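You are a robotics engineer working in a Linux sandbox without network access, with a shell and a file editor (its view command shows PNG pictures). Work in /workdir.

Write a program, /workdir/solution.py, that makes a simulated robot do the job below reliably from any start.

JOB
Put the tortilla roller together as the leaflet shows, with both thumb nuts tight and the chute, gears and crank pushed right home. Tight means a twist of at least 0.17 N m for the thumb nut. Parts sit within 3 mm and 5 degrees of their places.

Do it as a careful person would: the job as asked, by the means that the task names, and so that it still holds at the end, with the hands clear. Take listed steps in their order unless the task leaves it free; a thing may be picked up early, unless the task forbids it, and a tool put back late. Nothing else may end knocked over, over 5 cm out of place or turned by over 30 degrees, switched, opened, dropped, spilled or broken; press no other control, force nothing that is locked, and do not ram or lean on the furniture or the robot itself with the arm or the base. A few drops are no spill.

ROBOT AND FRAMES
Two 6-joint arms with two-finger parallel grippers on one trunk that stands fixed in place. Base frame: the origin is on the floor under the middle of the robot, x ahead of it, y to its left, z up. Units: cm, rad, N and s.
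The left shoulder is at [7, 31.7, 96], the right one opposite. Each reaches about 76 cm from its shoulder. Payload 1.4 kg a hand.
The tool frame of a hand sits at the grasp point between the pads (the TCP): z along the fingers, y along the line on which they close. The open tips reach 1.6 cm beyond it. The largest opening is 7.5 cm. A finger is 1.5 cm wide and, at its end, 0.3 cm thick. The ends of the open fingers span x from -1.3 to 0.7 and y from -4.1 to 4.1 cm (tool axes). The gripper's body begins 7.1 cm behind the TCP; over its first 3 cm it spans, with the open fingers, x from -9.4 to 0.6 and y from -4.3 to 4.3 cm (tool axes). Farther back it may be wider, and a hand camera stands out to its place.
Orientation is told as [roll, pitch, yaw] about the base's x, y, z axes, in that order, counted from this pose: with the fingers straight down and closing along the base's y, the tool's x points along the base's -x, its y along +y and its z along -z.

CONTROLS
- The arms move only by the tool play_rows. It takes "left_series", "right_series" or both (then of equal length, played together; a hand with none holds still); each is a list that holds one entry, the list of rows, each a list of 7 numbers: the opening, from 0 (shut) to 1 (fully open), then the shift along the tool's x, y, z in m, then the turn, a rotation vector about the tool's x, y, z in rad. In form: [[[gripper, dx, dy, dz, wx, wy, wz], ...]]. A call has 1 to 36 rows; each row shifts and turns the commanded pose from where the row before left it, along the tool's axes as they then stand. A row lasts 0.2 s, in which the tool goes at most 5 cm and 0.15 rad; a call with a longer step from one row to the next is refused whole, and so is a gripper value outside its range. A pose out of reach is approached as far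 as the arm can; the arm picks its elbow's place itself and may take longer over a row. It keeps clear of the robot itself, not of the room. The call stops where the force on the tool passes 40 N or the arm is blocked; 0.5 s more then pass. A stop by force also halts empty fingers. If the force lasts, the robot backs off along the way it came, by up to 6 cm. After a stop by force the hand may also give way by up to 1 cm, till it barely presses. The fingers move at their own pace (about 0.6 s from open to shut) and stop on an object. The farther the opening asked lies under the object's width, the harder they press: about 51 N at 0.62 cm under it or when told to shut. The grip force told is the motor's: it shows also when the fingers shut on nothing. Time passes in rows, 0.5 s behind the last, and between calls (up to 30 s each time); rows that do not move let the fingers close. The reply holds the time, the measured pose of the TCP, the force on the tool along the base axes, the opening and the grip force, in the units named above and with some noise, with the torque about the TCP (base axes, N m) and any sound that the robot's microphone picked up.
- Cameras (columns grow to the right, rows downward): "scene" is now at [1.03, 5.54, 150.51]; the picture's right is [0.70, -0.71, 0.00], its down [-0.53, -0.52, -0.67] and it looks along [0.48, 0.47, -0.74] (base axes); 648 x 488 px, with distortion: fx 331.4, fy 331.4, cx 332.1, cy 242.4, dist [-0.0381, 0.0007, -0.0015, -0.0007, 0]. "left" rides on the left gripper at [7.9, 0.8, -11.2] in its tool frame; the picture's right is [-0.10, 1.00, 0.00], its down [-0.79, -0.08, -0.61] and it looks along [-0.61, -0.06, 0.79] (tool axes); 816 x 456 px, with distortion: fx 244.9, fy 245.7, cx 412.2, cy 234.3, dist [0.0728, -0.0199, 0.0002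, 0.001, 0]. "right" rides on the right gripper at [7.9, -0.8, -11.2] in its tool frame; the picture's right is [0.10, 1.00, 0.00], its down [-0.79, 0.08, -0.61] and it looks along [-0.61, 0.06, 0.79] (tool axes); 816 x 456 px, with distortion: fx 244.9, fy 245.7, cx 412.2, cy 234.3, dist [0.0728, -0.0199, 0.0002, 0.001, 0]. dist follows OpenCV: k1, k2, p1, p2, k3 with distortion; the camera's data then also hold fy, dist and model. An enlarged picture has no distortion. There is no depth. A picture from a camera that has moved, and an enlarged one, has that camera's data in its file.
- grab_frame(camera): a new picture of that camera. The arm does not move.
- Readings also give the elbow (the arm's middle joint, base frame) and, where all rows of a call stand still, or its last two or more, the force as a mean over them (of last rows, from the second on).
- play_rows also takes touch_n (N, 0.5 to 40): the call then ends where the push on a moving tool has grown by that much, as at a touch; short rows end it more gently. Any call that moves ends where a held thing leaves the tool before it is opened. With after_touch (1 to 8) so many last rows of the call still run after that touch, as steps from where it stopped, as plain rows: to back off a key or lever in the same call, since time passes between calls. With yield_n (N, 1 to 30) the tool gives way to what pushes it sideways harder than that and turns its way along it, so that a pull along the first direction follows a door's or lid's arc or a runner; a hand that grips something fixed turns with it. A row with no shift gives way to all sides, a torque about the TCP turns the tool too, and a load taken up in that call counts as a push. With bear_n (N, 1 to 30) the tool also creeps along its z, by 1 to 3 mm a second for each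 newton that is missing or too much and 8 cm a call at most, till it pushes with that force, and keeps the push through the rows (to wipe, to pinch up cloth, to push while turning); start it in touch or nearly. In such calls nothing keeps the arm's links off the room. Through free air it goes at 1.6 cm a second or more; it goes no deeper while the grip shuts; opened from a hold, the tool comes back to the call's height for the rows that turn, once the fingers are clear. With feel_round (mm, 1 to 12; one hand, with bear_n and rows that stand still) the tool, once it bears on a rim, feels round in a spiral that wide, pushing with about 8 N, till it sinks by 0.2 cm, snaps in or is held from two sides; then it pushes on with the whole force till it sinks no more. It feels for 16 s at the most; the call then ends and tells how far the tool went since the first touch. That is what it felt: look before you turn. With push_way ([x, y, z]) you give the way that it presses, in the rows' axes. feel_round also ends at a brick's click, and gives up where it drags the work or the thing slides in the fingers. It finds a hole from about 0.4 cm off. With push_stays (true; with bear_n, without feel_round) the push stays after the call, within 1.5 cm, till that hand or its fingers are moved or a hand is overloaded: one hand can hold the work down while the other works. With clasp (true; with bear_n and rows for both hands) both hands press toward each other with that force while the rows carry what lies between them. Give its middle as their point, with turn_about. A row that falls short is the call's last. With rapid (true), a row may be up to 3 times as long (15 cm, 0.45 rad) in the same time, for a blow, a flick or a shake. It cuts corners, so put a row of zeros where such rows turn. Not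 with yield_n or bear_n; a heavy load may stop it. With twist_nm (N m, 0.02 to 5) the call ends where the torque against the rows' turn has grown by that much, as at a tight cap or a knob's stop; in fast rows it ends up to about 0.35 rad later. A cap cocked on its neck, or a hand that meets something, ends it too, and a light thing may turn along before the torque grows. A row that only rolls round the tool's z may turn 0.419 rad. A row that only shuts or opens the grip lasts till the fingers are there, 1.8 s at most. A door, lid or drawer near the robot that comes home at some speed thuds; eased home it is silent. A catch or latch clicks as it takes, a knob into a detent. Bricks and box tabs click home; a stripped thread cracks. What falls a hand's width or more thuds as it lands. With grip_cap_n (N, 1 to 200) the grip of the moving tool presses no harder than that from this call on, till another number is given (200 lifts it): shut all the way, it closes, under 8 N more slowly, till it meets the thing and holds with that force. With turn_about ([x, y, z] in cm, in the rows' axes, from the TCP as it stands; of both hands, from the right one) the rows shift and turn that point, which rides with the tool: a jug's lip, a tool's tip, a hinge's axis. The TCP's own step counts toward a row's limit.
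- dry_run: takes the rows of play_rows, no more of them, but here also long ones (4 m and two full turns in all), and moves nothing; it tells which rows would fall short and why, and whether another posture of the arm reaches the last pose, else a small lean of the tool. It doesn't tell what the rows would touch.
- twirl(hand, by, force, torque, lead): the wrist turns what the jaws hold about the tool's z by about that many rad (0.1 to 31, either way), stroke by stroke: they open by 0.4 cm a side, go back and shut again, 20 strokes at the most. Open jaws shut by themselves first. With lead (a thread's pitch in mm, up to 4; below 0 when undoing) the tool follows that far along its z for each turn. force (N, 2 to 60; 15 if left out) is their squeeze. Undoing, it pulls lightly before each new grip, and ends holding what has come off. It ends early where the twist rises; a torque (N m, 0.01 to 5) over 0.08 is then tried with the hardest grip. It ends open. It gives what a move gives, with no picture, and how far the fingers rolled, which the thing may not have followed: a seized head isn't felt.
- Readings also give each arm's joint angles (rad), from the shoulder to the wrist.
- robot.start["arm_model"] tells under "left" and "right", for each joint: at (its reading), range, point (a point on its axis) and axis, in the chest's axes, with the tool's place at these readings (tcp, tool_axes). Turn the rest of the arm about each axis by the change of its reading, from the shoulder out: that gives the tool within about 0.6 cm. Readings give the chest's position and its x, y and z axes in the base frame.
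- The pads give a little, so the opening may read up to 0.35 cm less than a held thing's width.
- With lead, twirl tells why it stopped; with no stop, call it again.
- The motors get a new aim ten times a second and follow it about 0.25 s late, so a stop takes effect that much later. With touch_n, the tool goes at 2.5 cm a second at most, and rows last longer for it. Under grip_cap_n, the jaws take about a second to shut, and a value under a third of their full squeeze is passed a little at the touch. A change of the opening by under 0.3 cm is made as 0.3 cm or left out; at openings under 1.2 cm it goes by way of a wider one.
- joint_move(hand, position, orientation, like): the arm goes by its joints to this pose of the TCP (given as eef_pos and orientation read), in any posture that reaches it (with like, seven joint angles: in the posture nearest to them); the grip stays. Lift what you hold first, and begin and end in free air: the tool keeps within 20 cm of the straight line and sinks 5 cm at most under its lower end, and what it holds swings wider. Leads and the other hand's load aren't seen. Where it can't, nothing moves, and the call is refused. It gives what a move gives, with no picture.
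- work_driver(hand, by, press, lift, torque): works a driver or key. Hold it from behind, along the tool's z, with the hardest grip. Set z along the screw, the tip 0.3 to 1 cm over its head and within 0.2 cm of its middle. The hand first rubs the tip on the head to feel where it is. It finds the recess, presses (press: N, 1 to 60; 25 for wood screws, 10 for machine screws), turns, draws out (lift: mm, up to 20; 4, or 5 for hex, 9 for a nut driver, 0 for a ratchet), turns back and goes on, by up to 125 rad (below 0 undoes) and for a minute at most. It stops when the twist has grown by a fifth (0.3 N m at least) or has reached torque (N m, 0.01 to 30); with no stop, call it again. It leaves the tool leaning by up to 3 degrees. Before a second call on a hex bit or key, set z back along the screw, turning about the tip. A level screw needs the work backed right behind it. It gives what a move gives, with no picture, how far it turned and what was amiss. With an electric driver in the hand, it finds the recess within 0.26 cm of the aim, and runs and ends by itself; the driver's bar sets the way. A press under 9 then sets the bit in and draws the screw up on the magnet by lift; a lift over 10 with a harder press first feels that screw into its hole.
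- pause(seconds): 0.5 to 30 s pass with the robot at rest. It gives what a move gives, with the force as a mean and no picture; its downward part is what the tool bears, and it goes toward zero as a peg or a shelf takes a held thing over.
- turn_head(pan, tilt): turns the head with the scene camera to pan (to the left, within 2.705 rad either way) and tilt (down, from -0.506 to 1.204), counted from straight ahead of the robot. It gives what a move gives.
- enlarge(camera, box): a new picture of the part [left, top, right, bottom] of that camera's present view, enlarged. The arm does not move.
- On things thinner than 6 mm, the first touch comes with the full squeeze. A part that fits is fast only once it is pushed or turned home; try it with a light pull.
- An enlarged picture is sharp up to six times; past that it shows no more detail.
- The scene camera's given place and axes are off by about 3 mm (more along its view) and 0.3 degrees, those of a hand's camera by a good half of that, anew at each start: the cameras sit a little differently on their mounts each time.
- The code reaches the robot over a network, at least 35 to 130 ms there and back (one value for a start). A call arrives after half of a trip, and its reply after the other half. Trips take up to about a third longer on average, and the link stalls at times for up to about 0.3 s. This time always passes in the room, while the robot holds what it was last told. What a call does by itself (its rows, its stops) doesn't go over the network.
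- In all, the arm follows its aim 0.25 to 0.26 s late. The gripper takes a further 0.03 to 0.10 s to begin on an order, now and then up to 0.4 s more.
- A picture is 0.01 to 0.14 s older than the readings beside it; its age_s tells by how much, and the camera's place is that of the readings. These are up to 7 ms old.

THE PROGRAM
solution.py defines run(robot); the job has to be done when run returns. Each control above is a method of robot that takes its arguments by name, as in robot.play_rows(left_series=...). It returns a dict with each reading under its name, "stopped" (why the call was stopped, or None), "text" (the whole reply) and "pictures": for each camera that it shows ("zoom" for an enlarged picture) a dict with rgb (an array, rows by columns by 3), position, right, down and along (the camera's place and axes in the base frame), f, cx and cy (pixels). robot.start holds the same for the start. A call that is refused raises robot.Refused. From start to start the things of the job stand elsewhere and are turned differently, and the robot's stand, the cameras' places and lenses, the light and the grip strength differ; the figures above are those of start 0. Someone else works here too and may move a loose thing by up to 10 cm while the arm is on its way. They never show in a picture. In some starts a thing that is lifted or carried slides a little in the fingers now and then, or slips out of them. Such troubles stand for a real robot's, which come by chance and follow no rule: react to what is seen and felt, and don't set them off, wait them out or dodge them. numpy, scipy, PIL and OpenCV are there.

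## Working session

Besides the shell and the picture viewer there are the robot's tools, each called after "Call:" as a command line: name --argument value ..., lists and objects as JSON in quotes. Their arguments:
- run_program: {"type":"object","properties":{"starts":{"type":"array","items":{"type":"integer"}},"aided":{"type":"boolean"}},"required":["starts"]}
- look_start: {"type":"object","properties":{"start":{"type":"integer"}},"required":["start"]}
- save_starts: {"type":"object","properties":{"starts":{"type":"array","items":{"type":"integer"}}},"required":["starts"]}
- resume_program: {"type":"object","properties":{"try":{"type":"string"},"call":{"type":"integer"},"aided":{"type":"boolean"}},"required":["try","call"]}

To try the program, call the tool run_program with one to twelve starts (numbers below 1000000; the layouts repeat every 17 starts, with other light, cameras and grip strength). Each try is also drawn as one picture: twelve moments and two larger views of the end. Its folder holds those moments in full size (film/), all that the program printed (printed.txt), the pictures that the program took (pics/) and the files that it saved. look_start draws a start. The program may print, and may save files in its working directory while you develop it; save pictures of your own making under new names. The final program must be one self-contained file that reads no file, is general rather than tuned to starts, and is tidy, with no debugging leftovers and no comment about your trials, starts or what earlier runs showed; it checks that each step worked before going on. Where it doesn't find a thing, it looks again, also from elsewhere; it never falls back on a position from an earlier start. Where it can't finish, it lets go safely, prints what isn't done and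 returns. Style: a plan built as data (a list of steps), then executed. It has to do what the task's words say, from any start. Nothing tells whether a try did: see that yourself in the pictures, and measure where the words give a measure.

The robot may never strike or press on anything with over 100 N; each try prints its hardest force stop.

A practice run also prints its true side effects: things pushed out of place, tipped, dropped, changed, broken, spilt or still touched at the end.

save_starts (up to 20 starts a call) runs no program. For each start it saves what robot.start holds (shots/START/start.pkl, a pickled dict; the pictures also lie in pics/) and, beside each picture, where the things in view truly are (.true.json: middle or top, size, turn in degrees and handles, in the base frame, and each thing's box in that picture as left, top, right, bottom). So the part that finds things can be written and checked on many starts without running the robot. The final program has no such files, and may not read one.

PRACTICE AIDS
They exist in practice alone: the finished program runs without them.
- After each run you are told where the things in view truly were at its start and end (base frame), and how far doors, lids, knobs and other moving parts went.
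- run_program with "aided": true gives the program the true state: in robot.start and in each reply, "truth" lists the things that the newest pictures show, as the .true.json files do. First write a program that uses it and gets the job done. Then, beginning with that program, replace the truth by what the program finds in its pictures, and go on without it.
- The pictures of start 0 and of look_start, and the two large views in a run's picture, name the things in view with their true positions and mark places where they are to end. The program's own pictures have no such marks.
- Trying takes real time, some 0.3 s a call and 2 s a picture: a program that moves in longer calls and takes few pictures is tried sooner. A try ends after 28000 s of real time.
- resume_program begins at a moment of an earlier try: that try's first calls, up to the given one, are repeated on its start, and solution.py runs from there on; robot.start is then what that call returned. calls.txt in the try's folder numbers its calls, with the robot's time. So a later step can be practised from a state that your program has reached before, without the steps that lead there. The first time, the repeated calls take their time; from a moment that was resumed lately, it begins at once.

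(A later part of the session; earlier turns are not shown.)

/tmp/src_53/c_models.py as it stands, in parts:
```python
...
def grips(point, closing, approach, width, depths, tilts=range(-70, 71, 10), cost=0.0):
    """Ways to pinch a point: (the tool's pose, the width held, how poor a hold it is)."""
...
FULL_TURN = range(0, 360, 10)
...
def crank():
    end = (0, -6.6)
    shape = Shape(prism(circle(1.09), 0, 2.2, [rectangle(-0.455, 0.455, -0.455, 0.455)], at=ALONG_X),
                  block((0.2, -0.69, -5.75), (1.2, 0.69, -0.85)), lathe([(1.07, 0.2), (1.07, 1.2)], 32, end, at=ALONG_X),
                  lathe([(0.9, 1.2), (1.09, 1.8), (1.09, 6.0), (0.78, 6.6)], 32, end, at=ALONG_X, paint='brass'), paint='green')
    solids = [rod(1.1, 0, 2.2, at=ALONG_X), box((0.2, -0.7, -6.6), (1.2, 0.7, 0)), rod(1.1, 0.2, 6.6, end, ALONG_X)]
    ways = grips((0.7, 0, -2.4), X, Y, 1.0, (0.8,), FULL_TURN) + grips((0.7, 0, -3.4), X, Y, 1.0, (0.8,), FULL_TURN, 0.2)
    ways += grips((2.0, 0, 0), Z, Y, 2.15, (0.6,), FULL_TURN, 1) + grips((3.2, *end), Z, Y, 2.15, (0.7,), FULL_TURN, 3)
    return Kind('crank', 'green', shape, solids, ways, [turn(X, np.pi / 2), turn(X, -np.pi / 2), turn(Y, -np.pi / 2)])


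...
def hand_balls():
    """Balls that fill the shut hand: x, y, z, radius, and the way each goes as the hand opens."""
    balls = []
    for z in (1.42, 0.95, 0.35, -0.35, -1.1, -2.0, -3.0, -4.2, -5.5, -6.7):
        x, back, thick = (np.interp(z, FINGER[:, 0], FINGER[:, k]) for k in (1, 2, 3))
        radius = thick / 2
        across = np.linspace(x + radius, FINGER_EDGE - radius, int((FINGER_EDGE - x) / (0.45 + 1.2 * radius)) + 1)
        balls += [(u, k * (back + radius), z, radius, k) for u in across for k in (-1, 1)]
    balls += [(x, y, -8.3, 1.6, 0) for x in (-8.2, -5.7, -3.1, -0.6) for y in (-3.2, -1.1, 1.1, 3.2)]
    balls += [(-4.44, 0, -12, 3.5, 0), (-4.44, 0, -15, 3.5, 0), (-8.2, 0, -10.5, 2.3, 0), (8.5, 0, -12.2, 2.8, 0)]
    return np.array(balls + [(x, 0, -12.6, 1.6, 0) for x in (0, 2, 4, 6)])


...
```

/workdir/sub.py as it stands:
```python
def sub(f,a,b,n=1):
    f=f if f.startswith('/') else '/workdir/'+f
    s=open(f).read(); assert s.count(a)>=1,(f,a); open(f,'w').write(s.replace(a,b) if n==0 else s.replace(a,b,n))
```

```bash
cd /workdir && cat src/k_steps.py
```

```text
# ---------------------------------------------------------------- the ways in: poses to pass, and how to seat the part

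def chute_entries(goal):
    return [Entry([goal @ shift(0, y, z) for y, z in ((-13.9, 1.7), (-13.4, 1.7), (-12.4, 1.7), (-5.4, 1.5), (-5.4, 0))])]


def roller_entries(goal):
    return [Entry([shift(z=z) @ goal for z in (4.35, *np.linspace(2.65, drop, 5))], 1.5 * drop) for drop in np.arange(6) * 0.3]


def bar_entries(goal):
    return [Entry([shift(z=z) @ goal for z in (3.5, 2.5, 1.6, 0)])]


def nut_entries(goal):
    return [Entry([shift(z=z) @ goal for z in (2.5, 1.5, 0.65)])]


def gear_entries(goal):
    return [Entry([goal @ shift(-out) for out in (3.4, 2.3, 1.4, short)], cost) for short, cost in ((0, 0), (0.45, 1.5), (0.85, 2.5), (1.1, 4))]


def crank_entries(goal):
    """The crank may go on its square any way round but with its arm toward the plain roller's end, which stands out."""
    backward = np.cross(Z, goal[:3, 0])
    return [Entry([pose @ shift(out) for out in (3.8, 2.6, 1.7, short)], 2 * short + 1 - pose[2, 2])
            for short in (0, 0.5, 1.0) for pose in goal @ np.array(spins(X, 4)) if -pose[:3, 2] @ backward < 0.9]


def hopper_entries(goal):
    return [Entry([shift(z=z) @ goal for z in (4.5, 2.4, 1.5, 0)])]


def seat_chute(carry, poses, way):
    if not carry.offer(poses[1], poses[2], carry.room.frame[:3, 0]):
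        return False
    for pose in poses[3:]:
        carry.lead(pose, 12)
    carry.measure()
    return carry.short_of(poses[-1], way) < 1 and carry.short_of(poses[-1], -Z) < 0.6


def seat_roller(carry, poses, way):
    carry.arm.home_in(carry.tool_for(poses[1]), 0.1, pace=0.5)
    for _ in range(2):
        carry.lead(poses[-1])
        carry.measure()
        ends = moved(carry.pose, (WALL_X * X, -WALL_X * X))[:, 2]
        if ends.max() < min(poses[-1][2, 3] + 0.6, TABLE + WALL_TOP + 0.1):
            return True
    return False


def seat_firmly(carry, poses, way):
    """Offers the part to its opening and feeds it on along the way, with a wiggle where it catches."""
    if not carry.offer(poses[1], poses[2]):
        return False
    for wiggle in (0, 0.06, -0.06):
        end = shift(*way * 0.1) @ turn(way, wiggle, poses[-1][:3, 3]) @ poses[-1]
        carry.lead(end, 9)
        carry.measure()
        if carry.short_of(poses[-1], way) < 0.3:
            return True
    return carry.short_of(poses[-1], way) < 0.55


def seat_nut(carry, poses, way):
    """Sets the nut on the tip of its stud and gives it a first turn, pressing lightly."""
    arm = carry.arm
    if not carry.offer(poses[1], poses[2]):
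        return False
    start = [turn(Z, -0.1 * k, carry.pose[:3, 3]) @ shift(z=-0.03 * min(k, 4)) @ arm.pose for k in range(1, 9)]
    angles = angles_for(arm.side, np.array(start))
    gaps = clearance(arm, angles, arm.opening, carry.room.obstacles(arm, [carry.part]))
    free = (arm.slack(angles) > 0.08) & (angles[:, 2] > STRETCHED) & (gaps > 0.05)
    if free[0]:
        arm.play(start[:np.cumprod(free).sum()])
        carry.measure()
    return norm(gap(poses[2], carry.pose)[:3]) < 0.65


# ---------------------------------------------------------------- the steps

def home_of(room, slot, pose=None):
    """The slot's place, turned as the given pose is about the axis that the part may turn on."""
    home = room.frame @ shift(*slot.place)
    if pose is None:
        return home
    if slot.kind.axle is None and slot.shaft is None:
        return min(home @ slot.kind.alike, key=lambda M: norm(gap(M, pose)[3:]))
    axle = Z if slot.kind is NUT else X
    if (home[:3, :3] @ axle) @ (pose[:3, :3] @ axle) < 0 and slot.kind is GEAR:
        home = home @ turn(Z, np.pi)
    return home @ turn(axle, turn_of(inverse(home) @ pose) @ axle)


def view_from_head(room, part):
    park(room)
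    view = register(room, 0.2, part.corners(1.0))
    if view is None:
        raise Trouble('the frame is not made out')
    view.blocked_by = room.sights([part]) + [(FRAME, room.frame)]
    return view


def view_from_hand(room, part):
    outward = unit(part.centre - moved(room.frame, (0, 5, 4)))
    arm = look_from(room, part.centre, lambda ways: -3 * ways @ outward, (22, 27))
    sight(room, arm)
    return close_up(room, arm, part.corners(1.5), [part])


def fit_in_slot(room, slot, view):
    part, out = room.part_in(slot), room.frame[:3, :3] @ slot.out
    home, spin = home_of(room, slot, part.pose), 0.08 if part.kind is CRANK else 0.03 if slot.shaft else 0.006
    doubt = leeway(home, 0.05 + 0.15 * np.abs(slot.out) + 0.08 * X, (spin, 0.006, 0.006), room.frame)

    def best(poses):
        fits = [Fit(part.kind.shape, pose, [view], doubt, pivot=pose[:3, 3], most=500) for pose in poses]
        return max(fits, key=lambda fit: fit.match - 0.012 * norm(fit.state))

    turns = {CRANK: np.arange(-15, 17) * 0.2, GEAR: np.arange(-1, 2) * TOOTH / 3}.get(part.kind, [0])
    believed = shift(*out * ((part.pose - home)[:3, 3] @ out)) @ home
    home = home_of(room, slot, best([believed @ turn(X, angle) for angle in turns]).pose)
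    return best([shift(*out * far) @ home for far in np.arange(0, slot.loose + 1, 0.45)])


def gauge(room, slot):
    """How far from home the part in this slot sits, as the scene camera sees it, or else a hand's."""
    part, out = room.part_in(slot), room.frame[:3, :3] @ slot.out
    for view_of in (view_from_head, view_from_hand):
        view = view_of(room, part)
        fit = fit_in_slot(room, slot, view)
        pose = right_way_round(part.kind, fit.pose, view) if part.kind in ROLLERS else fit.pose
        far = float((pose - home_of(room, slot))[:3, 3] @ out)
        if pose is not fit.pose:
            break
        if fit.match > 0.45 and far < slot.loose:
            part.pose = shift(*out * far * (far > 0.3)) @ home_of(room, slot, pose)
            return far
    part.slot, part.pose, part.perched, part.lost = None, pose, fit.match > 0.55, fit.match <= 0.55
    room.toppled.add(part.kind)
    raise Trouble(f'the {part.kind.name} is not in its place')


CORNER_UP = 52 * DEG


def read_square(room, slot, attempt):
    """Looks closely at the square end of the roller that takes this slot's part. Returns how far it is turned."""
    axle, side = home_of(room, slot.shaft), np.sign(slot.place[0])
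    wanted = room.frame[:3, :3] @ unit((side * (0.85, 0.5, 0.7)[attempt % 3], -0.35, (0.45, 0.75, 0.6)[attempt % 3]))
    target = moved(axle, side * 9.8 * X)
    arm = look_from(room, target, lambda ways: -5 * ways @ wanted)
    sight(room, arm)
    view = close_up(room, arm, target + corners((-2, -2, -1), (2, 2, 1)), [room.part_in(slot.shaft)])
    stub = axle if side < 0 else axle @ shift(RIGHT_END - LEFT_END) @ turn(Z, np.pi)
    doubt = leeway(axle, (0.15, 0.06, 0.06), (0.12, 0.004, 0.004), axle)
    fit = best_of(Fit(STUB, stub @ turn(X, k * np.pi / 12), [view], doubt) for k in range(6))
    if fit.match < 0.5:
        raise Trouble('the end of the roller is not made out')
    across = fit.pose[:3, 1] @ axle[:3, :3]
    return np.arctan2(across[2], across[1])


def reach_for(room, part, stages, opening):
    """Of these rows of tool poses, which touch the part from the third on, takes the best up to its second pose.
    Returns the arm and that row's number."""
    around = room.obstacles(None, [other for other in room.parts if other is part or other.kind in ROLLERS])
    offers = []
    for arm in room.hands:
        angles, prices = strain(arm, stages)
        gaps = clearance(arm, angles[:, :2], opening, room.obstacles(None)), clearance(arm, angles[:, 2:], opening, around)
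        prices = prices + squeeze(gaps[0].min(1)) + squeeze(gaps[1].min(1)) + 0.5 * np.abs(angles[:, 0, 0])
        offers.append((prices.min(), arm, prices.argmin()))
    price, arm, best = min(offers, key=lambda offer: offer[0])
    if not np.isfinite(price):
        raise Trouble(f'no hand can get at the {part.kind.name}')
    arm.grip(opening)
    go_to(room, arm, stages[best, 0])
    sight(room, arm)
    arm.home_in(stages[best, 1])
    return arm, best


def turn_roller(room, slot, start, by):
    """Pinches the square at the roller's right end and turns it on by this angle, or back by the rest of a quarter turn."""
    pinches = [way[0] for way in all_round(grips((10.3, 0, 0), Y, -Z, 0.85, (0.45,), range(-60, 61, 15)), spins(X, 4))]
    tools = np.array([[home_of(room, slot) @ turn(X, start + share * angle) @ grip for share in (0, 0, 0, *eased(8), 1)]
                      for grip in pinches for angle in (by, by - np.pi / 2)])
    tools[:, [0, 1, -1]] = tools[:, [0, 1, -1]] @ np.array([shift(z=z) for z in (-3, -1.2, -3)])
    arm, best = reach_for(room, room.part_in(slot), tools, 2.2)
    arm.home_in(tools[best, 2])
    arm.grip(0)
    arm.play(tools[best, 3:-1])
    arm.grip(2.2)
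    arm.glide(tools[best, -1], 0.6)


def square_for(room, slot, attempt):
    """How far the square that takes this slot's part is turned. For the crank, it is first stood on a corner."""
    angle = read_square(room, slot, attempt)
    for _ in range(2 * (slot.kind is CRANK)):
        if abs(wrap(angle - CORNER_UP, np.pi / 2)) > 18 * DEG:
            turn_roller(room, slot.shaft, angle, (CORNER_UP - angle) % (np.pi / 2))
            angle = read_square(room, slot, attempt)
    return angle


def read_hole(room, part):
    """Looks at the gear's face and finds how its square hole is turned."""
    for steep in (0.75, 0.55, 0.9):
        arm = look_from(room, part.centre, lambda ways: 5 * np.abs(np.abs(ways @ part.pose[:3, 0]) - steep))
        view = refit(room, arm, part)
        poses, scores = part.pose @ np.array(spins(X, 28)[:7]), []
        for pose in poses:
            outline = Outline(GEAR.shape, pose, view, 4000)
            hole = np.linalg.norm(outline.points[:, 1:], axis=1) < 0.8
            scores.append(outline.support()[hole].sum() / (hole.sum() + 3))
        if max(scores) > max(0.35, 1.15 * sorted(scores)[-2]):
            part.pose = poses[np.argmax(scores)]
            return
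    raise Trouble('the hole of the gear is not made out')


def choose_part(room, slot):
    """The loose part of the slot's kind that is easiest to take."""
    def price(part):
        grip = min(pick_costs(room, arm, part, part.pose).min() for arm in room.hands)
        return min(grip, 20) + 0.05 * norm(part.centre - home_of(room, slot)[:3, 3])

    parts = [part for part in room.parts if part.kind is slot.kind and part.slot is None and part.pose is not None]
    if not parts:
        raise Trouble(f'no {slot.kind.name} is to be seen')
    return min(parts, key=price)


def take(room, planner):
    """Lifts the planner's part and returns the carry; or drags it to where it is easier to take, and returns None."""
    hold = hover(room, planner)
    pinch(room, planner.part, hold)
    if hold.drag is None:
        lift(room.carry)
    else:
        drag(room.carry, hold.drag)
        survey(room)
    return room.carry


CHUTE_WAY = [box((-7.1, -14.5, 0), (7.1, -9.5, 9)), box((-7.1, -23, 2.4), (7.1, -9.5, 9))]
TURNING_PLACES = [[box((x - 8.2, -24.6, 0), (x + 8.2, -9.5, 9))] for x in (0, 2, -2, 4, -4)]


def parts_in(room, solids):
    loose = [part for part in room.parts if len(part.kind.grips) and part.kind is not CHUTE and part.pose is not None]
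    return [part for part in loose if Obstacles(solids).distance(moved(part.pose, part.kind.skin), 1.0).min() < 0]


def set_aside(room, solids):
    """Takes the parts that lie in these solids elsewhere."""
    for _ in range(8):
        for part in parts_in(room, solids)[:1]:
            planner = Planner(room, part, keep_free=solids)
            if take(room, planner) and not put_down(room.carry, planner.entry(room.carry, rest_first=True)):
                survey(room)
    if parts_in(room, solids):
        raise Trouble('something still lies in the way')


def clear_the_way(room):
    """Makes room for the chute to pass, and to be set down on its way if it has to be turned round."""
    way = placed(CHUTE_WAY, room.frame)
    set_aside(room, way)
    hold = Planner(room, choose_part(room, BASE), chute_entries(home_of(room, BASE))).hold(room.hands)
    if hold is None or hold.cost > 3 * DETOUR:
        set_aside(room, way + min((placed(place, room.frame) for place in TURNING_PLACES), key=lambda place: len(parts_in(room, place))))


def stays_in(carry, slot, poses):
    """Seats the part, or else draws it back. Tells whether it stays at the slot: seated, fallen out of the hand, or caught."""
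    with contextlib.suppress(Trouble):
        if slot.seat(carry, poses, -carry.room.frame[:3, :3] @ slot.out):
            return True
    return carry.arm.opening < 0.1 or any(carry.arm.glide(carry.tool_for(pose), 0.6, touch_n=28) for pose in poses[1::-1])


def put_in(room, slot):
    """Fetches a part and seats it in the slot, setting it down on the way where it needs another grip."""
    part, misses = choose_part(room, slot), 0
    for _ in range(10):
        if room.carry is None:
            goal = home_of(room, slot) @ turn(X, square_for(room, slot, misses) if slot.shaft else 0)
            if part.kind is GEAR:
                read_hole(room, part)
            planner, misses_here = Planner(room, part, slot.entries(goal)), 0
            if not take(room, planner):
                part = choose_part(room, slot)
                continue
        carry = room.carry
        entry = planner.entry(carry, rest_first=misses_here == 2)
        if entry.rest is not None:
            if not put_down(carry, entry):
                survey(room)
                part = choose_part(room, slot)
            continue
        carry.bring(entry.poses[0])
        carry.align(entry.poses[0], 0.25)
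        if stays_in(carry, slot, entry.poses):
            carry.let_go()
            part.slot = slot.name
            gauge(room, slot)
            return
        misses, misses_here = misses + 1, misses_here + 1
    raise Trouble(f'the {part.kind.name} does not go in')


def reach_to_push(room, part, tools, opening, way, far):
    """Takes the fingertips just short of the part with the best of these tool poses. Returns the arm and that pose."""
    arm, best = reach_for(room, part, np.stack([shift(*way * share) @ tools for share in (-2, -0.7, far / 2, far)], 1), opening)
    return arm, tools[best]


def push_chute(room, part, way, far, firmness):
    """Pushes on the chute's slope with the shut fingertips, which slip on a little once it is home."""
    azimuths = heading(room.frame) + np.arange(60, 121, 15) * DEG
    spot, leans = moved(part.pose, (0, -5.8, 0.85)), np.arange(35, 66, 5) * DEG
    tools = np.concatenate([tools_at(spot, azimuths, leans, [roll * DEG], np.array([FINGER_EDGE, 0.27 * np.sign(roll), FINGER_END]))
                            for roll in range(-90, 91, 30)])
    arm, tool = reach_to_push(room, part, tools, 0, way, far + 1.3)
    arm.glide(shift(*way * 0.5) @ tool, 0.4)
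    arm.glide(shift(*way * (far + 1.3) - Z * (0.15 + 0.04 * far)) @ tool, 0.4, touch_n=15 + 8 * firmness)
    arm.glide(shift(z=0.5) @ arm.pose @ shift(z=-3), 0.6)


def push_hub(room, part, way, far, firmness):
    """Pushes a gear or the crank along its shaft with a fingertip on either side of the hole."""
    face = part.pose[:3, 3] - way * (0.8 if part.kind is GEAR else 2.2)
    downs = [rotation(way * tilt * DEG) @ -Z for tilt in range(-70, 71, 5)]
    tools = np.array([rigid(np.array([way, np.cross(z, way), z]).T, face) @ turn(Y, lean * DEG) @ shift(-0.6, 0, -1.45)
                      for z in downs for lean in (15, 25, 35, 45)])
    arm, tool = reach_to_push(room, part, tools, 1.4, way, far)
    arm.bear(way, 8 + 4 * firmness, 12)
    arm.bear(way, 1, 4)
    arm.glide(shift(*-way * 2) @ arm.pose, 0.6)


def push_home(room, slot):
    part, way = room.part_in(slot), -room.frame[:3, :3] @ slot.out
    for firmness in range(3):
        far = max((home_of(room, slot) - part.pose)[:3, 3] @ way, 0)
        (push_chute if part.kind is CHUTE else push_hub)(room, part, way, far, firmness)
        part.pose = shift(*way * far) @ part.pose
        if gauge(room, slot) < 0.17:
            return
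    raise Trouble(f'the {part.kind.name} does not go home')


NUT_OPENING, TIGHT = 3.4, 0.42


def best_stroke(room, nut):
    """The arm and the tool poses for the longest clockwise stroke round the nut's axis."""
    point, obstacles, offers = moved(nut.pose, (0, 0, 1.15)), room.obstacles(None, [nut]), []
    for arm, lean, roll in itertools.product(room.hands, np.arange(0, 56, 5) * DEG, (0, np.pi)):
        azimuths = np.arctan2(point[1] - 30 * arm.side, point[0] - 6) + np.arange(180, -180, -5) * DEG
        tools = tools_at(point, azimuths, [lean], [roll], np.array([-0.1, 0, 1.1]))
        angles = angles_for(arm.side, tools)
        free = (arm.slack(angles) > 0.08) & (angles[:, 2] > STRETCHED)
        if free.any():
            free[free] = clearance(arm, angles[free], NUT_OPENING, obstacles) > 0.15
            run_ = max(np.split(np.arange(len(free)), np.flatnonzero(~free)), key=len)[1:]
            offers.append((len(run_) - 6 * lean, arm, tools[run_]))
    worth, arm, tools = max(offers, key=lambda offer: offer[0], default=(0, None, None))
    if worth < 4:
        raise Trouble('no hand can turn the nut')
    return arm, tools


def nut_height(room, arm, slot):
    nut, seat = room.part_in(slot), home_of(room, slot)
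    doubt = leeway(seat, (0.05, 0.05, 0.2), (0.01, 0.01, 0.06))
    for _ in range(2):
        sight(room, arm)
        view = close_up(room, arm, nut.corners(1.0), [nut])
        fit = best_of(Fit(NUT.shape, nut.pose @ phase, [view], doubt) for phase in phases(NUT))
        if fit.match > 0.45:
            return np.clip(fit.pose[2, 3] - seat[2, 3], 0, 1)
        arm.glide(shift(z=2) @ arm.pose, 0.6)
    gauge(room, slot)
    raise Trouble('the nut is not made out on its stud')


def tighten(room, slot):
    """Runs the nut down stroke by stroke; where it resists, twists it on little by little and measures the torque."""
    nut, seat = room.part_in(slot), home_of(room, slot)
    arm, tools = best_stroke(room, nut)
    first, sweep = shift(z=seat[2, 3] - nut.pose[2, 3]) @ tools[0], (len(tools) - 1) * 5 * DEG
    high, resists, tight, gripped = nut.pose[2, 3] - seat[2, 3], False, False, False

    def tool_at(angle):
        return turn(Z, -angle, seat[:3, 3]) @ shift(z=high) @ first

    def twist():
        return arm.told('wrist_torque')[2] + np.cross((arm.pose - seat)[:3, 3] / 100, arm.force)[2]

    def stroke(start, end, opening, pace, **options):
        angles = start + (end - start) * np.array([0, 0, *eased(int(abs(end - start) / pace) + 3)])
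        return arm.play([tool_at(angle) for angle in angles], [opening] * len(angles), rapid=True, **options)

    arm.asked = NUT_OPENING
    go_to(room, arm, shift(z=2.5) @ tool_at(0))
    for count in range(int(12 * 2 * np.pi / sweep)):
        if count % 5 == 0 or not gripped:
            high = nut_height(room, arm, slot)
        arm.home_in(tool_at(0), 0.3)
        before = arm.pose
        if resists:
            arm.grip(0)
            for _ in range(min(int(sweep / 0.06), 9)):
                arm.play([turn(Z, -0.06, seat[:3, 3]) @ arm.pose])
                if tight := twist() > TIGHT:
                    break
            resists = twist() > TIGHT / 2
        else:
            resists = stroke(0, sweep, 0, 0.16 if high < 0.12 else 0.28, twist_nm=0.7 * TIGHT) or twist() > 0.7 * TIGHT
        gripped = abs(arm.opening - 2.25) < 0.4
        resists, tight = resists and gripped, tight and gripped
        if tight:
            break
        turned = np.clip(wrap(-turn_of(arm.pose @ inverse(before))[2] - sweep / 2) + sweep / 2, 0, sweep)
        high = max(high - 0.1 * turned / (2 * np.pi), 0)
        nut.pose = shift(z=high) @ seat
        stroke(turned, 0, NUT_OPENING, 0.33)
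    arm.grip(NUT_OPENING)
    arm.glide(shift(z=2.5) @ arm.pose, 0.6)
    if gauge(room, slot) > 0.25 or not tight:
        raise Trouble('the nut is not tight')
```

```bash
cd /workdir && cat src/z_main.py && cat dev/full.py && cat log.sh mock.sh
```

```text
# ---------------------------------------------------------------- the plan
# A slot gives a part's place in the machine's axes, the way out of it, how far out the part may sit once it is
# let go, the ways in, how to seat the part, and the roller whose square end it goes on.

Slot = collections.namedtuple('Slot', 'name kind place out loose entries seat shaft', defaults=[None])
Step = collections.namedtuple('Step', 'title action slot', defaults=[None])

BASE = Slot('base', CHUTE, (0, -1.1, BASE_TOP), -Y, 6.6, chute_entries, seat_chute)
REAR = Slot('rear', PLAIN, (0, AXLE_Y, AXLE_HEIGHT), Z, 0.4, roller_entries, seat_roller)
FRONT = Slot('front', FORMING, (0, -AXLE_Y, AXLE_HEIGHT), Z, 0.4, roller_entries, seat_roller)
LEFT_WALL = Slot('left wall', BAR, (-STUD_X, 0, 10.2), Z, 0.4, bar_entries, seat_firmly)
RIGHT_WALL = Slot('right wall', BAR, (STUD_X, 0, 10.2), Z, 0.4, bar_entries, seat_firmly)
LEFT_STUD = Slot('left stud', NUT, (-STUD_X, 0, 12.2), Z, 1.1, nut_entries, seat_nut)
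RIGHT_STUD = Slot('right stud', NUT, (STUD_X, 0, 12.2), Z, 1.1, nut_entries, seat_nut)
REAR_SQUARE = Slot('rear square', GEAR, (-9.45, AXLE_Y, AXLE_HEIGHT), -X, 1.7, gear_entries, seat_firmly, REAR)
FRONT_SQUARE = Slot('front square', GEAR, (-9.45, -AXLE_Y, AXLE_HEIGHT), -X, 1.7, gear_entries, seat_firmly, FRONT)
RIGHT_SQUARE = Slot('right square', CRANK, (8.62, -AXLE_Y, AXLE_HEIGHT), X, 1.9, crank_entries, seat_firmly, FRONT)
RODS = Slot('rods', HOPPER, (0, 0, 9.2), Z, 0.3, hopper_entries, seat_firmly)

PLAN = [
    Step('find the frame', locate_frame),
    Step('find the parts', survey),
    Step('learn where the hands truly are', calibrate_arms),
    Step('find what the head could not see', search_from_hands),
    Step('clear the way for the chute', clear_the_way),
    Step('set the chute on the base', put_in, BASE),
    Step('push the chute home', push_home, BASE),
    Step('lay the plain roller in the rear slots', put_in, REAR),
    Step('lay the forming roller in the front slots', put_in, FRONT),
    Step('put a bearing bar on the left wall', put_in, LEFT_WALL),
    Step('put a bearing bar on the right wall', put_in, RIGHT_WALL),
    Step('start a thumb nut on the left stud', put_in, LEFT_STUD),
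    Step('tighten the left thumb nut', tighten, LEFT_STUD),
    Step('start a thumb nut on the right stud', put_in, RIGHT_STUD),
    Step('tighten the right thumb nut', tighten, RIGHT_STUD),
    Step('put a gear on the plain roller', put_in, REAR_SQUARE),
    Step('push the rear gear home', push_home, REAR_SQUARE),
    Step('put a gear on the forming roller', put_in, FRONT_SQUARE),
    Step('push the front gear home', push_home, FRONT_SQUARE),
    Step('put the crank on the forming roller', put_in, RIGHT_SQUARE),
    Step('push the crank home', push_home, RIGHT_SQUARE),
    Step('set the hopper on the rods', put_in, RODS),
]
MOST_SETBACKS = 4


def free_the_hands(room):
    """Sets down whatever is still held, and parks the arms."""
    carry = room.carry
    if carry is not None and carry.arm.opening > 0.1:
        put_down(carry, Planner(room, carry.part).entry(carry, rest_first=True))
    elif carry is not None:
        carry.abandon()
    park(room)


def is_done(room, step):
    return step.title in room.done and (step.slot is None or room.part_in(step.slot) is not None)


def attempt(room, step, after_setback):
    if after_setback and room.hands:
        free_the_hands(room)
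        survey(room)
    if step.slot is None:
        step.action(room)
    else:
        room.done -= {other.title for other in PLAN[PLAN.index(step):] if other.slot is step.slot}
        step.action(room, step.slot)
    room.done.add(step.title)


def work(room, refused):
    setbacks, failed = collections.Counter(), False
    while step := next((step for step in PLAN if not is_done(room, step)), None):
        try:
            attempt(room, step, failed)
            failed = False
        except (Trouble, refused, np.linalg.LinAlgError) as trouble:
            print(f'Setback at "{step.title}": {trouble}.')
            setbacks[step.title] += 1
            failed = True
            if setbacks[step.title] > MOST_SETBACKS:
                return


def run(robot):
    room = Room(Link(robot))
    work(room, robot.Refused)
    try:
        free_the_hands(room)
    except (Trouble, robot.Refused) as trouble:
        print(f'The hands are not clear: {trouble}.')
    undone = [step.title for step in PLAN if not is_done(room, step)]
    print('Not done: ' + '; '.join(undone) + '.' if undone else 'The tortilla roller is put together.')
"""the whole plan with logs and snapshots"""
from run import *
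import json
OPT=json.load(open('/workdir/dev/opt.json'))
_print=print
def P(*a): _print(*a,flush=True)
def snapshot(room,tag):
    link=room.link; robot=link.robot; link.robot=None; room.calls=CALLS[0]
    pics=link.readings.pop('pictures',None)
    for o in (*room.arms,room.head):
        o.lens.slopes,o.lens.paints={}, {}
    View.__getstate__=_viewstate
    pickle.dump(room,open(f"snap_{link.readings['time']:.1f}.pkl",'wb')); link.robot=robot; del View.__getstate__
    P(f"== {tag} (call {CALLS[0]}, t={link.readings['time']:.0f}, real {time.time()-T0:.0f})")
def _red(self): return (_kind,(self.name,))
def _kind(name): return next(k for k in vars(lib).values() if isinstance(k,Kind) and k.name==name)
Kind.__reduce__=_red
def _viewstate(self):
    d=dict(self.__dict__); d.update(smooth=None,tones=None,rgb=None,slopes={},paints={},blocked_by=[]); return d
def wrap_fn(owner,name,after=None,before=None):
    f=getattr(owner,name)
    def g(*a,**k):
        if before: before(*a,**k)
        r=f(*a,**k)
        if after: after(r,*a,**k)
        return r
    setattr(owner,name,g)
ROOM=[None]
def patch(room):
    for p in room.parts: p.__dict__.setdefault('perched',False); p.__dict__.setdefault('lost',False)
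    for k,v in dict(toppled=set(),missed_at=collections.defaultdict(list),poor_holds=[],unseen=np.zeros((0,3))).items(): room.__dict__.setdefault(k,v)
    for a in room.arms: a.__dict__.setdefault('eye',np.array([7.9,.8*a.side,-11.2]))
def R(M): return rel(ROOM[0],M)
wrap_fn(lib,'attempt',before=lambda room,step,failed: snapshot(room,step.title+(' AFTER SETBACK' if failed else '')))
wrap_fn(lib,'gauge',after=lambda r,room,slot: P(f' gauge {slot.name} {r:.2f}'))
wrap_fn(lib,'read_square',after=lambda r,*a: P(f' square {wrap(r,np.pi/2)/DEG:.1f}'))
wrap_fn(lib,'end_match',after=lambda r,*a: P(f'   ends {r:.2f}'))
wrap_fn(lib,'look_for',after=lambda r,room,view,kinds,l: cv2.imwrite(f'map{CALLS[0]}.jpg',draw(view.unbounded(),room.sights(),most=500)) if kinds[0] is NUT else 0)
wrap_fn(lib,'survey',after=lambda r,room: 0)
def _hold(h,pl,arms,near=None):
    if h is None: P(' hold NONE'); return
    T=inverse(pl.room.frame)@pl.part.pose@h.same@h.grip; P(f' hold {pl.kind.name} {h.arm.name} cost={h.cost:.1f} w={h.width:.1f} p={T[:3,3].round(1)} z={T[:3,2].round(2)} y={T[:3,1].round(2)}')
wrap_fn(Planner,'hold',after=_hold)
def _entry(e,pl,c,rest_first=False):
    if e is None: P(' entry NONE'); return
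    T=inverse(pl.room.frame)@c.tool_for(e.poses[-1]); P(f' entry final={e.rest is None} cost={e.cost:.1f} p={T[:3,3].round(1)} z={T[:3,2].round(2)} y={T[:3,1].round(2)}')
wrap_fn(Planner,'entry',after=_entry)
wrap_fn(Carry,'measure',after=lambda r,c: P(f'  at {R(c.pose)}',r))
wrap_fn(Carry,'lead',after=lambda r,c,*a: P(f'  led {R(c.pose)} f={c.arm.force}'))
wrap_fn(Carry,'let_go',before=lambda c: P(f'  let go {R(c.pose)}'))
wrap_fn(Arm,'grip',after=lambda r,a,o,**k: P(f'  grip {a.opening}') if o==0 else 0)
T0=time.time()
_c=Link.call
def capped(self,control,**a):
    if self.readings['time']>OPT.get('cap',1900): raise RuntimeError('time cap')
    return _c(self,control,**a)
Link.call=capped
def run(robot):
    VERB[0]=OPT.get('verb',0)
    if robot.start['time']>0.5:
        k=os.path.basename(os.getcwd()).split('_')[1]
        f=min(sorted(glob.glob(f"/workdir/runs/*_{k}/snap_*.pkl"))[::-1],key=lambda f:abs(float(f.split('_')[-1][:-4])-robot.start['time']))
        room=pickle.load(open(f,'rb')); P('time',robot.start['time'],f)
        room.link.robot=robot; room.link.readings.update(robot.start); CALLS[0]=room.calls; P('resumed from',f)
    else: room=Room(Link(robot))
    ROOM[0]=room
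    patch(room)
    if 'clear the way for the chute' in room.done: room.done.add('find what the head could not see')
    if OPT.get('exec'): exec(OPT['exec'])
    if 'until' in OPT: del lib.PLAN[OPT['until']:]
    lib.MOST_SETBACKS=OPT.get('setbacks',4)
    out=sys.stdout; sys.stdout=open('log.txt','w')
    try:
        exec(open('/workdir/dev/'+OPT['test']).read(),dict(globals(),room=room)) if OPT.get('test') else lib.work(room,robot.Refused)
        snapshot(room,'end'); free_the_hands(room)
        photo(room,moved(room.frame,FRAME_BOX*1.5),'end')
    except Exception: traceback.print_exc(file=sys.stdout)
    P({k:round(v) for k,v in SPENT.items()},'cpu',round(time.process_time()))
    pickle.dump(TIMES,open('times.pkl','wb'))
    sys.stdout.close(); sys.stdout=out
    L=open('log.txt').read().split('\n')
    print(*[l[:200] for l in L if l.startswith(('Setback','Traceback')) or 'rror' in l],*[l for l in L if l.startswith('==')][-1:],f'undone {sum(not is_done(room,s) for s in lib.PLAN)}',sep='\n')
#!/bin/bash
# log.sh RUN[_startK] [from-regex] [lines]  : the log from a step on
d=$(ls -d /workdir/runs/$(printf %03d ${1%%_*})_*$( [[ $1 == *_* ]] && echo "start${1##*_}") | head -1)
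if [ -z "$2" ]; then grep -E '^(==|Setback| gauge| hold| entry| square|Trace)' $d/log.txt; else awk -v r="$2" '$0~r{f=1} f' $d/log.txt | head -${3:-60} | cut -c1-${4:-170}; fi
#!/bin/bash
cd /workdir/dev; export OMP_NUM_THREADS=1 OPENBLAS_NUM_THREADS=1
python mock.py $1 0 1 2 3 4 5 6 7 8 > /tmp/m1.txt 2>&1 & python mock.py $1 9 10 11 12 13 14 15 16 > /tmp/m2.txt 2>&1; wait; cat /tmp/m1.txt /tmp/m2.txt
```

```bash
cd /workdir && python - <<'E'
from sub import sub
sub('src/c_models.py',"""    ways += grips((2.0, 0, 0), Z, Y, 2.15, (0.6,), FULL_TURN, 1) + grips((3.2, *end), Z, Y, 2.15, (0.7,), FULL_TURN, 3)
""","""    ways += grips((2.0, 0, 0), Z, Y, 2.15, (0.6,), FULL_TURN, 1) + grips((2.25, 0, 0), Z, Y, 2.15, (0.6,), FULL_TURN, 1.2)
    ways += grips((3.2, *end), Z, Y, 2.15, (0.7,), FULL_TURN, 3)
""")
sub('src/c_models.py',"""    balls += [(-4.44, 0, -12, 3.5, 0),""","""    balls += [(-8.7, y, -7.9, 1.4, 0) for y in (-3.7, 0, 3.7)]
    balls += [(-4.44, 0, -12, 3.5, 0),""")
E
cat src/e_arm.py
```

```text
# ---------------------------------------------------------------- the arms

SIDES = {'left': 1, 'right': -1}
WIDEST, STRETCHED = 7.5, 0.8
UPPER_ARM, FOREARM, FOREARM_BEND, WRIST_LINK = 26.405, 25.22, 0.2397, 7.4
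WRIST_TO_TCP = np.array([4.44, 0, 16.62])
JOINT_AXES = (2, 1, 1, 1, 0, 2)
JOINT_STEPS = ((2, 0, 0), (0, 0, UPPER_ARM), (-FOREARM * np.sin(FOREARM_BEND), 0, FOREARM * np.cos(FOREARM_BEND)),
               (0, 0, WRIST_LINK), (0, 0, 0), WRIST_TO_TCP)
LOWEST = np.array([-2.5, -1.536, FOREARM_BEND + 0.2, -1.536, -1.536, -2.059])
HIGHEST = np.array([2.5, 2.059, 3.054, 1.536, 1.536, 2.059])
JOINT_LEVERS = np.array([45, 45, 35, 22, 17, 12])
LINK_BALLS = ([(2, (0, 0, 0), 5.5), (3, (0, 0, 0), 5.2), (4, (0, 0, 0), 4.0), (4, (-5.5, 0, 0), 4.6)]
              + [(2, np.multiply(JOINT_STEPS[2], share), 4.8) for share in (0.25, 0.5, 0.75)])
LINK_RADII = np.array([ball[2] for ball in LINK_BALLS])


def links(side, angles):
    """The poses of the six links and of the tool, for a stack of joint angles."""
    angles = np.asarray(angles, float)
    M, poses = shift(6, 30 * side, 96), []
    for k, axis in enumerate(JOINT_AXES):
        a, b = (axis + 1) % 3, (axis + 2) % 3
        joint = np.tile(np.eye(4), angles.shape[:-1] + (1, 1))
        joint[..., a, a] = joint[..., b, b] = np.cos(angles[..., k])
        joint[..., b, a], joint[..., a, b] = np.sin(angles[..., k]), -np.sin(angles[..., k])
        poses.append(M @ joint)
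        M = poses[-1] @ shift(*JOINT_STEPS[k])
    return poses + [M]


def angles_for(side, poses):
    """The joint angles for a stack of tool poses; out of reach, the elbow comes out straight."""
    R = poses[..., :3, :3]
    wrist = poses[..., :3, 3] - R @ WRIST_TO_TCP - [6, 30 * side, 96]
    swing = np.arctan2(wrist[..., 1], wrist[..., 0])
    cos, sin = np.cos(swing)[..., None], np.sin(swing)[..., None]
    outward, across = cos * R[..., 0, :] + sin * R[..., 1, :], cos * R[..., 1, :] - sin * R[..., 0, :]
    pitch = np.arctan2(outward[..., 2], R[..., 2, 2]) % (2 * np.pi)
    reach = np.hypot(wrist[..., 0], wrist[..., 1]) - 2 - WRIST_LINK * np.sin(pitch)
    height = wrist[..., 2] - WRIST_LINK * np.cos(pitch)
    fold = np.arccos(np.clip((reach ** 2 + height ** 2 - UPPER_ARM ** 2 - FOREARM ** 2) / (2 * UPPER_ARM * FOREARM), -1, 1))
    shoulder = np.arctan2(reach, height) - np.arctan2(FOREARM * np.sin(fold), UPPER_ARM + FOREARM * np.cos(fold))
    return np.stack([swing, shoulder, fold + FOREARM_BEND, pitch - shoulder - fold - FOREARM_BEND,
                     np.arcsin(np.clip(-across[..., 2], -1, 1)), np.arctan2(across[..., 0], across[..., 1])], -1)


def eased(count):
    """Shares of a way, from its first step to its end, that start and stop gently."""
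    pace = np.minimum(np.minimum(np.arange(1, count + 1), np.arange(count, 0, -1)), 3)
    return np.cumsum(pace) / pace.sum()


def zoom_box(view, points, least):
    pixels = view.project(points)
    low, high = np.clip(pixels.min(0), 0, view.size), np.clip(pixels.max(0), 0, view.size)
    half = view.size / 2 * np.clip(((high - low) / view.size).max(), least, 1)
    middle = np.clip((low + high) / 2, half, view.size - half)
    return [int(round(v)) for v in (*(middle - half), *(middle + half))]


class Link:
    """The robot's controls, and its newest readings."""

    def __init__(self, robot):
        self.robot, self.readings = robot, dict(robot.start)

    def call(self, control, **arguments):
        reply = getattr(self.robot, control)(**arguments)
        self.readings.update(reply)
        return reply


class Arm:
    """One arm, steered by where its hand truly is. The errors of its readings are learnt from its camera's views
    of the frame: those of its stand, of its joints' zeros, their sag, and their play, which moving renews."""

    STAND, ZEROS, SAG, PLAY, WOBBLE = slice(0, 6), slice(6, 12), slice(12, 14), slice(14, 20), slice(20, 26)
    SIZES = np.array([0.3, 0.3, 0.2, 0.003, 0.003, 0.005, 0.015, 0.035, 0.035, 0.035, 0.035, 0.05, 0.008, 0.008]
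                     + [0.0015, 0.003, 0.003, 0.004, 0.006, 0.008] + [0.03] * 3 + [0.001] * 3)
    BACKLASH = 0.0021
    TRAIL = np.array([0.0008, 0.0015, 0.0015, 0.003, 0.003, 0.0026])

    def __init__(self, link, name):
        self.link, self.name, self.side = link, name, SIDES[name]
        self.errors, self.spread = np.zeros(len(self.SIZES)), np.diag(self.SIZES ** 2)
        self.lens = View(link.robot.start['pictures'][name])
        self.mount = inverse(self.reading) @ self.lens.pose
        self.eye = self.mount[:3, 3]
        self.asked, self.lag, self.ways = self.opening, 0.0, np.zeros(6)
        self.home = self.angles

    def told(self, what):
        return self.link.readings[f'{self.name}_{what}']

    @property
    def reading(self):
        return rigid(Rotation.from_euler('xyz', self.told('orientation')).as_matrix() * [-1, 1, -1], self.told('eef_pos'))

    @property
    def opening(self):
        return self.told('opening')

    @property
    def force(self):
        return np.array(self.told('wrist_force'), float)

    @property
    def pose(self):
        return self.true_pose(self.reading, self.errors)

    @property
    def angles(self):
        return angles_for(self.side, self.pose)

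    def true_pose(self, reading, errors):
        angles = angles_for(self.side, reading)
        upper, lower = np.sin(angles[1]), np.sin(angles[1] + angles[2] - FOREARM_BEND)
        angles = angles + errors[self.ZEROS] + errors[self.PLAY]
        angles[:3] += [self.lag, *errors[self.SAG] * [upper + lower - 1.5, lower - 1]]
        return nudge(errors[self.STAND], (50, 0, TABLE)) @ links(self.side, angles)[-1] @ nudge(errors[self.WOBBLE])

    def reading_for(self, pose):
        reading = pose
        for _ in range(4):
            reading = reading @ inverse(self.true_pose(reading, self.errors)) @ pose
        return reading

    def slack(self, angles):
        """How far the joints stay from their limits."""
        read = angles - self.errors[self.ZEROS]
        return np.minimum(read - LOWEST, HIGHEST - read).min(-1)

    def balls(self, angles, opening):
        """Centres and radii of the balls that fill the hand and the forearm, for a stack of joint angles."""
        poses = links(self.side, angles)
        hand = HAND[:, :3] + np.multiply.outer(np.multiply.outer(opening, HAND[:, 4] / 2), Y)
        hand = hand @ np.swapaxes(poses[-1][..., :3, :3], -1, -2) + poses[-1][..., None, :3, 3]
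        rest = np.stack([poses[k][..., :3, :] @ np.append(point, 1) for k, point, _ in LINK_BALLS], -2)
        return np.concatenate([hand, rest], -2), np.concatenate([HAND[:, 3], LINK_RADII])

    def silhouette(self, angles, opening):
        """The same balls with those of the upper arm, for one set of joint angles."""
        centres, radii = self.balls(angles, opening)
        upper_arm = np.linspace(*(M[:3, 3] for M in links(self.side, angles)[1:3]), 6)
        return np.vstack([centres, upper_arm]), np.append(radii, np.full(6, 5.0))

    def solids(self):
        centres, radii = self.balls(self.angles, self.opening)
        hand = [box((-9.5, -6.5, -15), (0.7, 6.5, FINGER_END), self.pose), box((0, -2.5, -14.5), (10.5, 2.5, -10), self.pose)]
        return hand + [rod(r, -r, r, at=shift(*c)) for c, r in zip(centres[len(HAND):], radii[len(HAND):])]

    # ---- seeing

    def look(self, points, least=0.17):
        """A picture of these points, taken anew if the arm had not come to rest."""
        for _ in range(2):
            self.lens.pose, eye = self.pose @ self.mount, moved(self.reading, self.eye)
            picture = self.link.call('enlarge', camera=self.name, box=zoom_box(self.lens, points, least))['pictures']['zoom']
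            if norm(picture['position'] - eye) < 0.22:
                break
            self.grip(self.asked)
        return View(picture, self.lens.pose, [(hand_shape(self.opening), self.pose)])

    def check_mount(self):
        """Finds how the camera sits, from the fingers that it sees."""
        fingers = hand_shape(self.opening, with_body=False)
        view = self.look(moved(self.pose, corners((-3, -5.5, -5), (1, 5.5, 3))))
        view.pose, view.blocked_by = self.mount, []
        fit = Fit(fingers, np.eye(4), [view], leeway(np.eye(4), 0.18, 0.003))
        if fit.match > 0.4:
            self.mount = inverse(fit.pose) @ self.mount

    def camera_rates(self, errors, pivot):
        """How the camera's pose changes, as a twist about the pivot, with each error."""
        reading = self.reading
        back = inverse(self.true_pose(reading, errors))
        changes = [self.true_pose(reading, errors + step) @ back for step in np.diag(self.SIZES) * 0.01]
        return np.array([np.concatenate([moved(M, pivot) - pivot, turn_of(M)]) for M in changes]).T / (self.SIZES * 0.01)

    def doubt(self, pivot):
        rates = self.camera_rates(self.errors, pivot)
        return np.linalg.cholesky(rates @ self.spread @ rates.T)

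    def learn(self, pose, spread, pivot):
        """Takes in a measured pose of the tool, whose own errors are twists about the pivot."""
        errors = self.errors
        for _ in range(3):
            rates = self.camera_rates(errors, pivot)
            M = pose @ inverse(self.true_pose(self.reading, errors))
            miss = np.concatenate([moved(M, pivot) - pivot, turn_of(M)]) + rates @ (errors - self.errors)
            gain = self.spread @ rates.T @ np.linalg.inv(rates @ self.spread @ rates.T + spread)
            errors = self.errors + gain @ miss
        self.errors, self.spread = errors, self.spread - gain @ rates @ self.spread
        self.spread = (self.spread + self.spread.T) / 2

    def forget(self, travel):
        keep = np.ones(len(self.SIZES))
        keep[self.PLAY] = np.exp(-travel / 0.3 - travel.max() / 1.5)
        keep[self.WOBBLE] = 0.7 * np.exp(-travel.max() / 0.1)
        self.errors = self.errors * keep
        self.spread = self.spread * np.outer(keep, keep) + np.diag((1 - keep ** 2) * self.SIZES ** 2)

    # ---- moving

    def play(self, poses, openings=None, **options):
        """Plays a row for each of these true poses, or more where the arm is stretched, leading each joint by as much
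        as it trails. Returns why it stopped early, if it did."""
        openings = [self.asked] * len(poses) if openings is None else openings
        angles = angles_for(self.side, np.array([self.pose, *poses]))
        self.forget(np.abs(np.diff(angles, axis=0)).sum(0))
        targets, rows, first_ways = [self.reading], [], self.ways
        for pose, step in zip(poses, np.diff(angles, axis=0)):
            self.ways = np.sign(step) + (self.ways - np.sign(step)) * np.exp(-np.abs(step) / 0.005)
            if abs(step[0]) > 0.0008:
                self.lag = -self.BACKLASH * np.sign(step[0])
            aim = angles_for(self.side, self.reading_for(pose))
            targets.append(links(self.side, aim + self.TRAIL * (self.ways - first_ways))[-1])
        for start, end, opening, elbows in zip(targets, targets[1:], openings, zip(angles[:, 2], angles[1:, 2])):
            step = inverse(start) @ end
            count = int(max(norm(step[:3, 3]) / 4.9, norm(turn_of(step)) / 0.147) / (3 if options.get('rapid') else 1)) + 1
            count = max(count, int(np.ptp(np.minimum(elbows, STRETCHED)) / 0.06) + 1)
            for k in range(count):
                part = inverse(between(start, end, k / count)) @ between(start, end, (k + 1) / count)
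                rows.append([float(np.clip(opening / WIDEST, 0, 1)), *map(float, part[:3, 3] / 100), *map(float, turn_of(part))])
        for first in range(0, len(rows), 36):
            self.asked = rows[first:first + 36][-1][0] * WIDEST
            stopped = self.link.call('play_rows', **{self.name + '_series': [rows[first:first + 36]]}, **options)['stopped']
            if stopped:
                return stopped
        overshoot = angles_for(self.side, self.reading)[0] - aim[0]
        if overshoot * self.lag > 0:
            self.lag = np.clip(self.lag - overshoot / 2, -self.BACKLASH, self.BACKLASH)
        return None

    def line(self, start, end, pace):
        twist = gap(start, end)
        count = int(np.ceil(max(norm(twist[:3]) / pace, norm(twist[3:]) / min(pace / 15, 0.12), 0.1)))
        return [between(start, end, share) for share in eased(count + 2 * (count > 2))]

    def glide(self, target, pace=1.0, **options):
        """Goes straight to the target, by `pace` cm a row."""
        return self.play(self.line(self.pose, target, pace), **options)

    def home_in(self, target, within=0.15, tries=2, **options):
        """Goes to the target and makes up for what the joints' friction holds back. Returns why it was stopped, if it was."""
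        for _ in range(tries):
            miss = gap(self.pose, target)
            if norm(miss[:3]) < within and norm(miss[3:]) < within / 6:
                break
            if stopped := self.glide(target, **options):
                return stopped
        return None

    def follow(self, corners_, pace=3.5):
        """Goes through these joint angles."""
        fine = np.concatenate([np.linspace(a, b, 40) for a, b in zip(corners_, corners_[1:])])
        tools = links(self.side, fine)[-1]
        shifts = np.linalg.norm(np.diff(tools[:, :3, 3], axis=0), axis=1) / pace
        turns = np.linalg.norm(np.diff(tools[:, :3, :3], axis=0), axis=(1, 2)) / np.sqrt(2) / 0.13
        marks = np.append(0, np.cumsum(np.maximum(shifts, turns) + 1e-9))
        steps = eased(int(marks[-1]) + 3) * marks[-1]
        return self.play(links(self.side, np.stack([np.interp(steps, marks, column) for column in fine.T], 1))[-1])

    def bear(self, way, force, rows=6):
        """Creeps along the way till the tool pushes with this force."""
        step = np.diff(angles_for(self.side, np.array([self.pose, shift(*way) @ self.pose])), axis=0)[0]
        self.forget(np.abs(step))
        self.ways, self.lag = np.tanh(step / 0.005), -self.BACKLASH * np.tanh(step[0] / 0.005)
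        return self.link.call('play_rows', **{self.name + '_series': [[[self.asked / WIDEST] + [0.0] * 6] * rows]}, bear_n=force,
                              push_way=[float(v) for v in way @ self.pose[:3, :3]])['stopped']

    def grip(self, opening, **options):
        self.asked = float(np.clip(opening, 0, WIDEST))
        rows = [[self.asked / WIDEST] + [0.0] * 6] * 2
        self.link.call('play_rows', **{self.name + '_series': [rows]}, **options)


class Head:
    """The scene camera, turned toward the work."""

    def __init__(self, link):
        self.link, self.correction = link, np.eye(4)
        self.lens = View(link.robot.start['pictures']['scene'])

    def face(self, point):
        way = point - self.lens.pose[:3, 3]
        self.link.call('turn_head', pan=float(np.arctan2(way[1], way[0])), tilt=float(min(np.arctan2(-way[2], norm(way[:2])), 1.2)))
        self.lens, self.correction = View(self.link.call('grab_frame', camera='scene')['pictures']['scene']), np.eye(4)

    def correct(self, motion):
        self.correction, self.lens.pose = motion @ self.correction, motion @ self.lens.pose

    def look(self, points, least=0.17):
        picture = self.link.call('enlarge', camera='scene', box=zoom_box(self.lens, points, least))['pictures']['zoom']
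        return View(picture, self.correction @ camera_pose(picture))
```

```bash
cd /workdir && time ./mock.sh 0 2>&1 | cut -c1-220
```

```text
 0 ch:l11 > ch:l2 pl:l2 fo:l5 ba:l2 ba:l2 nu:l1 Tl240 nu:l1 Tl240 ge:l2 ge:l8 cr:l6 ho:l1 | 716s cpu 22 OK
 1 ba:l24 > ch:r2 pl:l6 fo:l5 ba:l3 ba:l145 > ba:r3 nu:l1 Tl155 nu:l1 Tr125 ge:l2 ge:l3 cr:r6 ho:r1 | 755s cpu 76 OK
 2 nu:l23 > ch:r12 > ch:l2 [route slow 9s] pl:l5 fo:l4 ba:l2 ba:r3 nu:l1 Tl155 nu:r1 Tr125 ge:l2 ge:l3 turn cr:r6 ho:r1 | 765s cpu 43 OK
 3 nu:r23 > ch:r2 pl:l2 fo:l4 ba:l3 ba:r3 nu:l1 Tl135 nu:r1 Tr145 ge:l3 ge:l3 cr:r6 ho:r1 | 712s cpu 33 OK
 4 ch:r2 pl:l3 fo:l4 ba:l2 ba:l3 nu:l1 Tl155 nu:l1 Tr125 ge:l2 ge:l15 > ge:l3 turn cr:r6 ho:r1 | 757s cpu 31 OK
 5 ba:l23 > ch:r2 pl:l21 > pl:l1 fo:l4 ba:l2 ba:l3 nu:l1 Tl155 nu:l2 Tr125 ge:l3 ge:l2 
      !!"put the crank on the forming roller": no hand can get at the forming roller.
      
      !!"put the crank on the forming roller": no hand can get at the forming roller.
      | 699s cpu 29 FAIL
 6 ch:r11 > ch:r2 pl:l20 > pl:l1 fo:l5 ba:l3 ba:r3 nu:l1 Tl145 nu:r1 Tr135 ge:l2 ge:l2 turn cr:r6 ho:r1 | 757s cpu 32 OK
 7 nu:l24 > ch:r2 pl:l22 > pl:l2 fo:l4 ba:l3 ba:r3 nu:l1 Tl145 nu:l2 Tr135 ge:l2 ge:l3 cr:r6 ho:r1 | 754s cpu 39 OK
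 8 ba:l23 > nu:r24 > ch:r12 > ch:l3 pl:l21 > pl:l2 fo:l4 ba:l2 ba:l3 nu:l1 Tl155 nu:r1 Tr125 ge:l3 ge:l2 cr:r6 ho:r1 | 794s cpu 49 OK
 9 ba:l23 > nu:l23 > ch:r11 > ch:l2 pl:l2 fo:l4 ba:l2 ba:r3 nu:l1 Tl155 nu:r1 Tr125 ge:l3 ge:l2 turn cr:r6 ho:r2 | 783s cpu 40 OK
10 ch:r2 [route slow 7s] pl:l10 fo:l4 ba:l2 ba:l3 nu:l1 Tl155 nu:l1 Tr125 ge:l2 ge:l2 cr:r6 ho:r1 | 717s cpu 24 OK
11 ch:r12 > ch:l2 pl:l3 fo:l4 ba:l3 ba:r3 nu:l1 Tl155 nu:r1 Tr125 ge:l2 ge:l3 turn cr:r7 ho:r1 | 742s cpu 19 OK
12 nu:l24 > nu:l24 > ch:r12 > ch:l2 pl:l3 fo:l4 ba:l3 ba:l14~ ba:l6 > ba:l3 nu:l1 Tl145 nu:l1 Tl115 ge:l3 ge:l3 cr:r6 ho:r1 | 811s cpu 67 OK
13 ba:l23 > ch:r2 pl:l20~ pl:l3 fo:l4 ba:l3 ba:r13~ ba:r4 nu:l1 Tl145 nu:r1 Tr155 ge:l3 ge:l2 
      !!"put the crank on the forming roller": no hand can get at the forming roller.
      
      !!"put the crank on the forming roller": no hand can get at the forming roller.
      | 737s cpu 61 FAIL
14 ch:r2 pl:l21 > pl:l2 fo:l4 ba:l3 ba:r83~ ba:r20~ ba:r4 nu:l1 Tl155 nu:l1 Tr125 ge:l3 ge:l3 turn cr:r6 ho:r1 | 801s cpu 49 OK
15 ba:l23 > ch:r11 > ch:l2 [route slow 6s] pl:l7 fo:l4 ba:l2 ba:l13~ ba:l4 nu:l1 Tl155 nu:l1 Tr125 ge:l3 ge:l3 
      !!"put the crank on the forming roller": no hand can get at the forming roller.
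      
      !!"put the crank on the forming roller": no hand can get at the forming roller.
      | 740s cpu 58 FAIL
16 ch:r2 pl:l2 fo:l5 ba:l3 ba:r12 > ba:l3 nu:l1 Tl155 nu:l1 Tr125 ge:l2 ge:l3 turn cr:r6 ho:r1 | 745s cpu 21 OK
real	6m23.543s
user	11m28.927s
sys	0m5.568s
```

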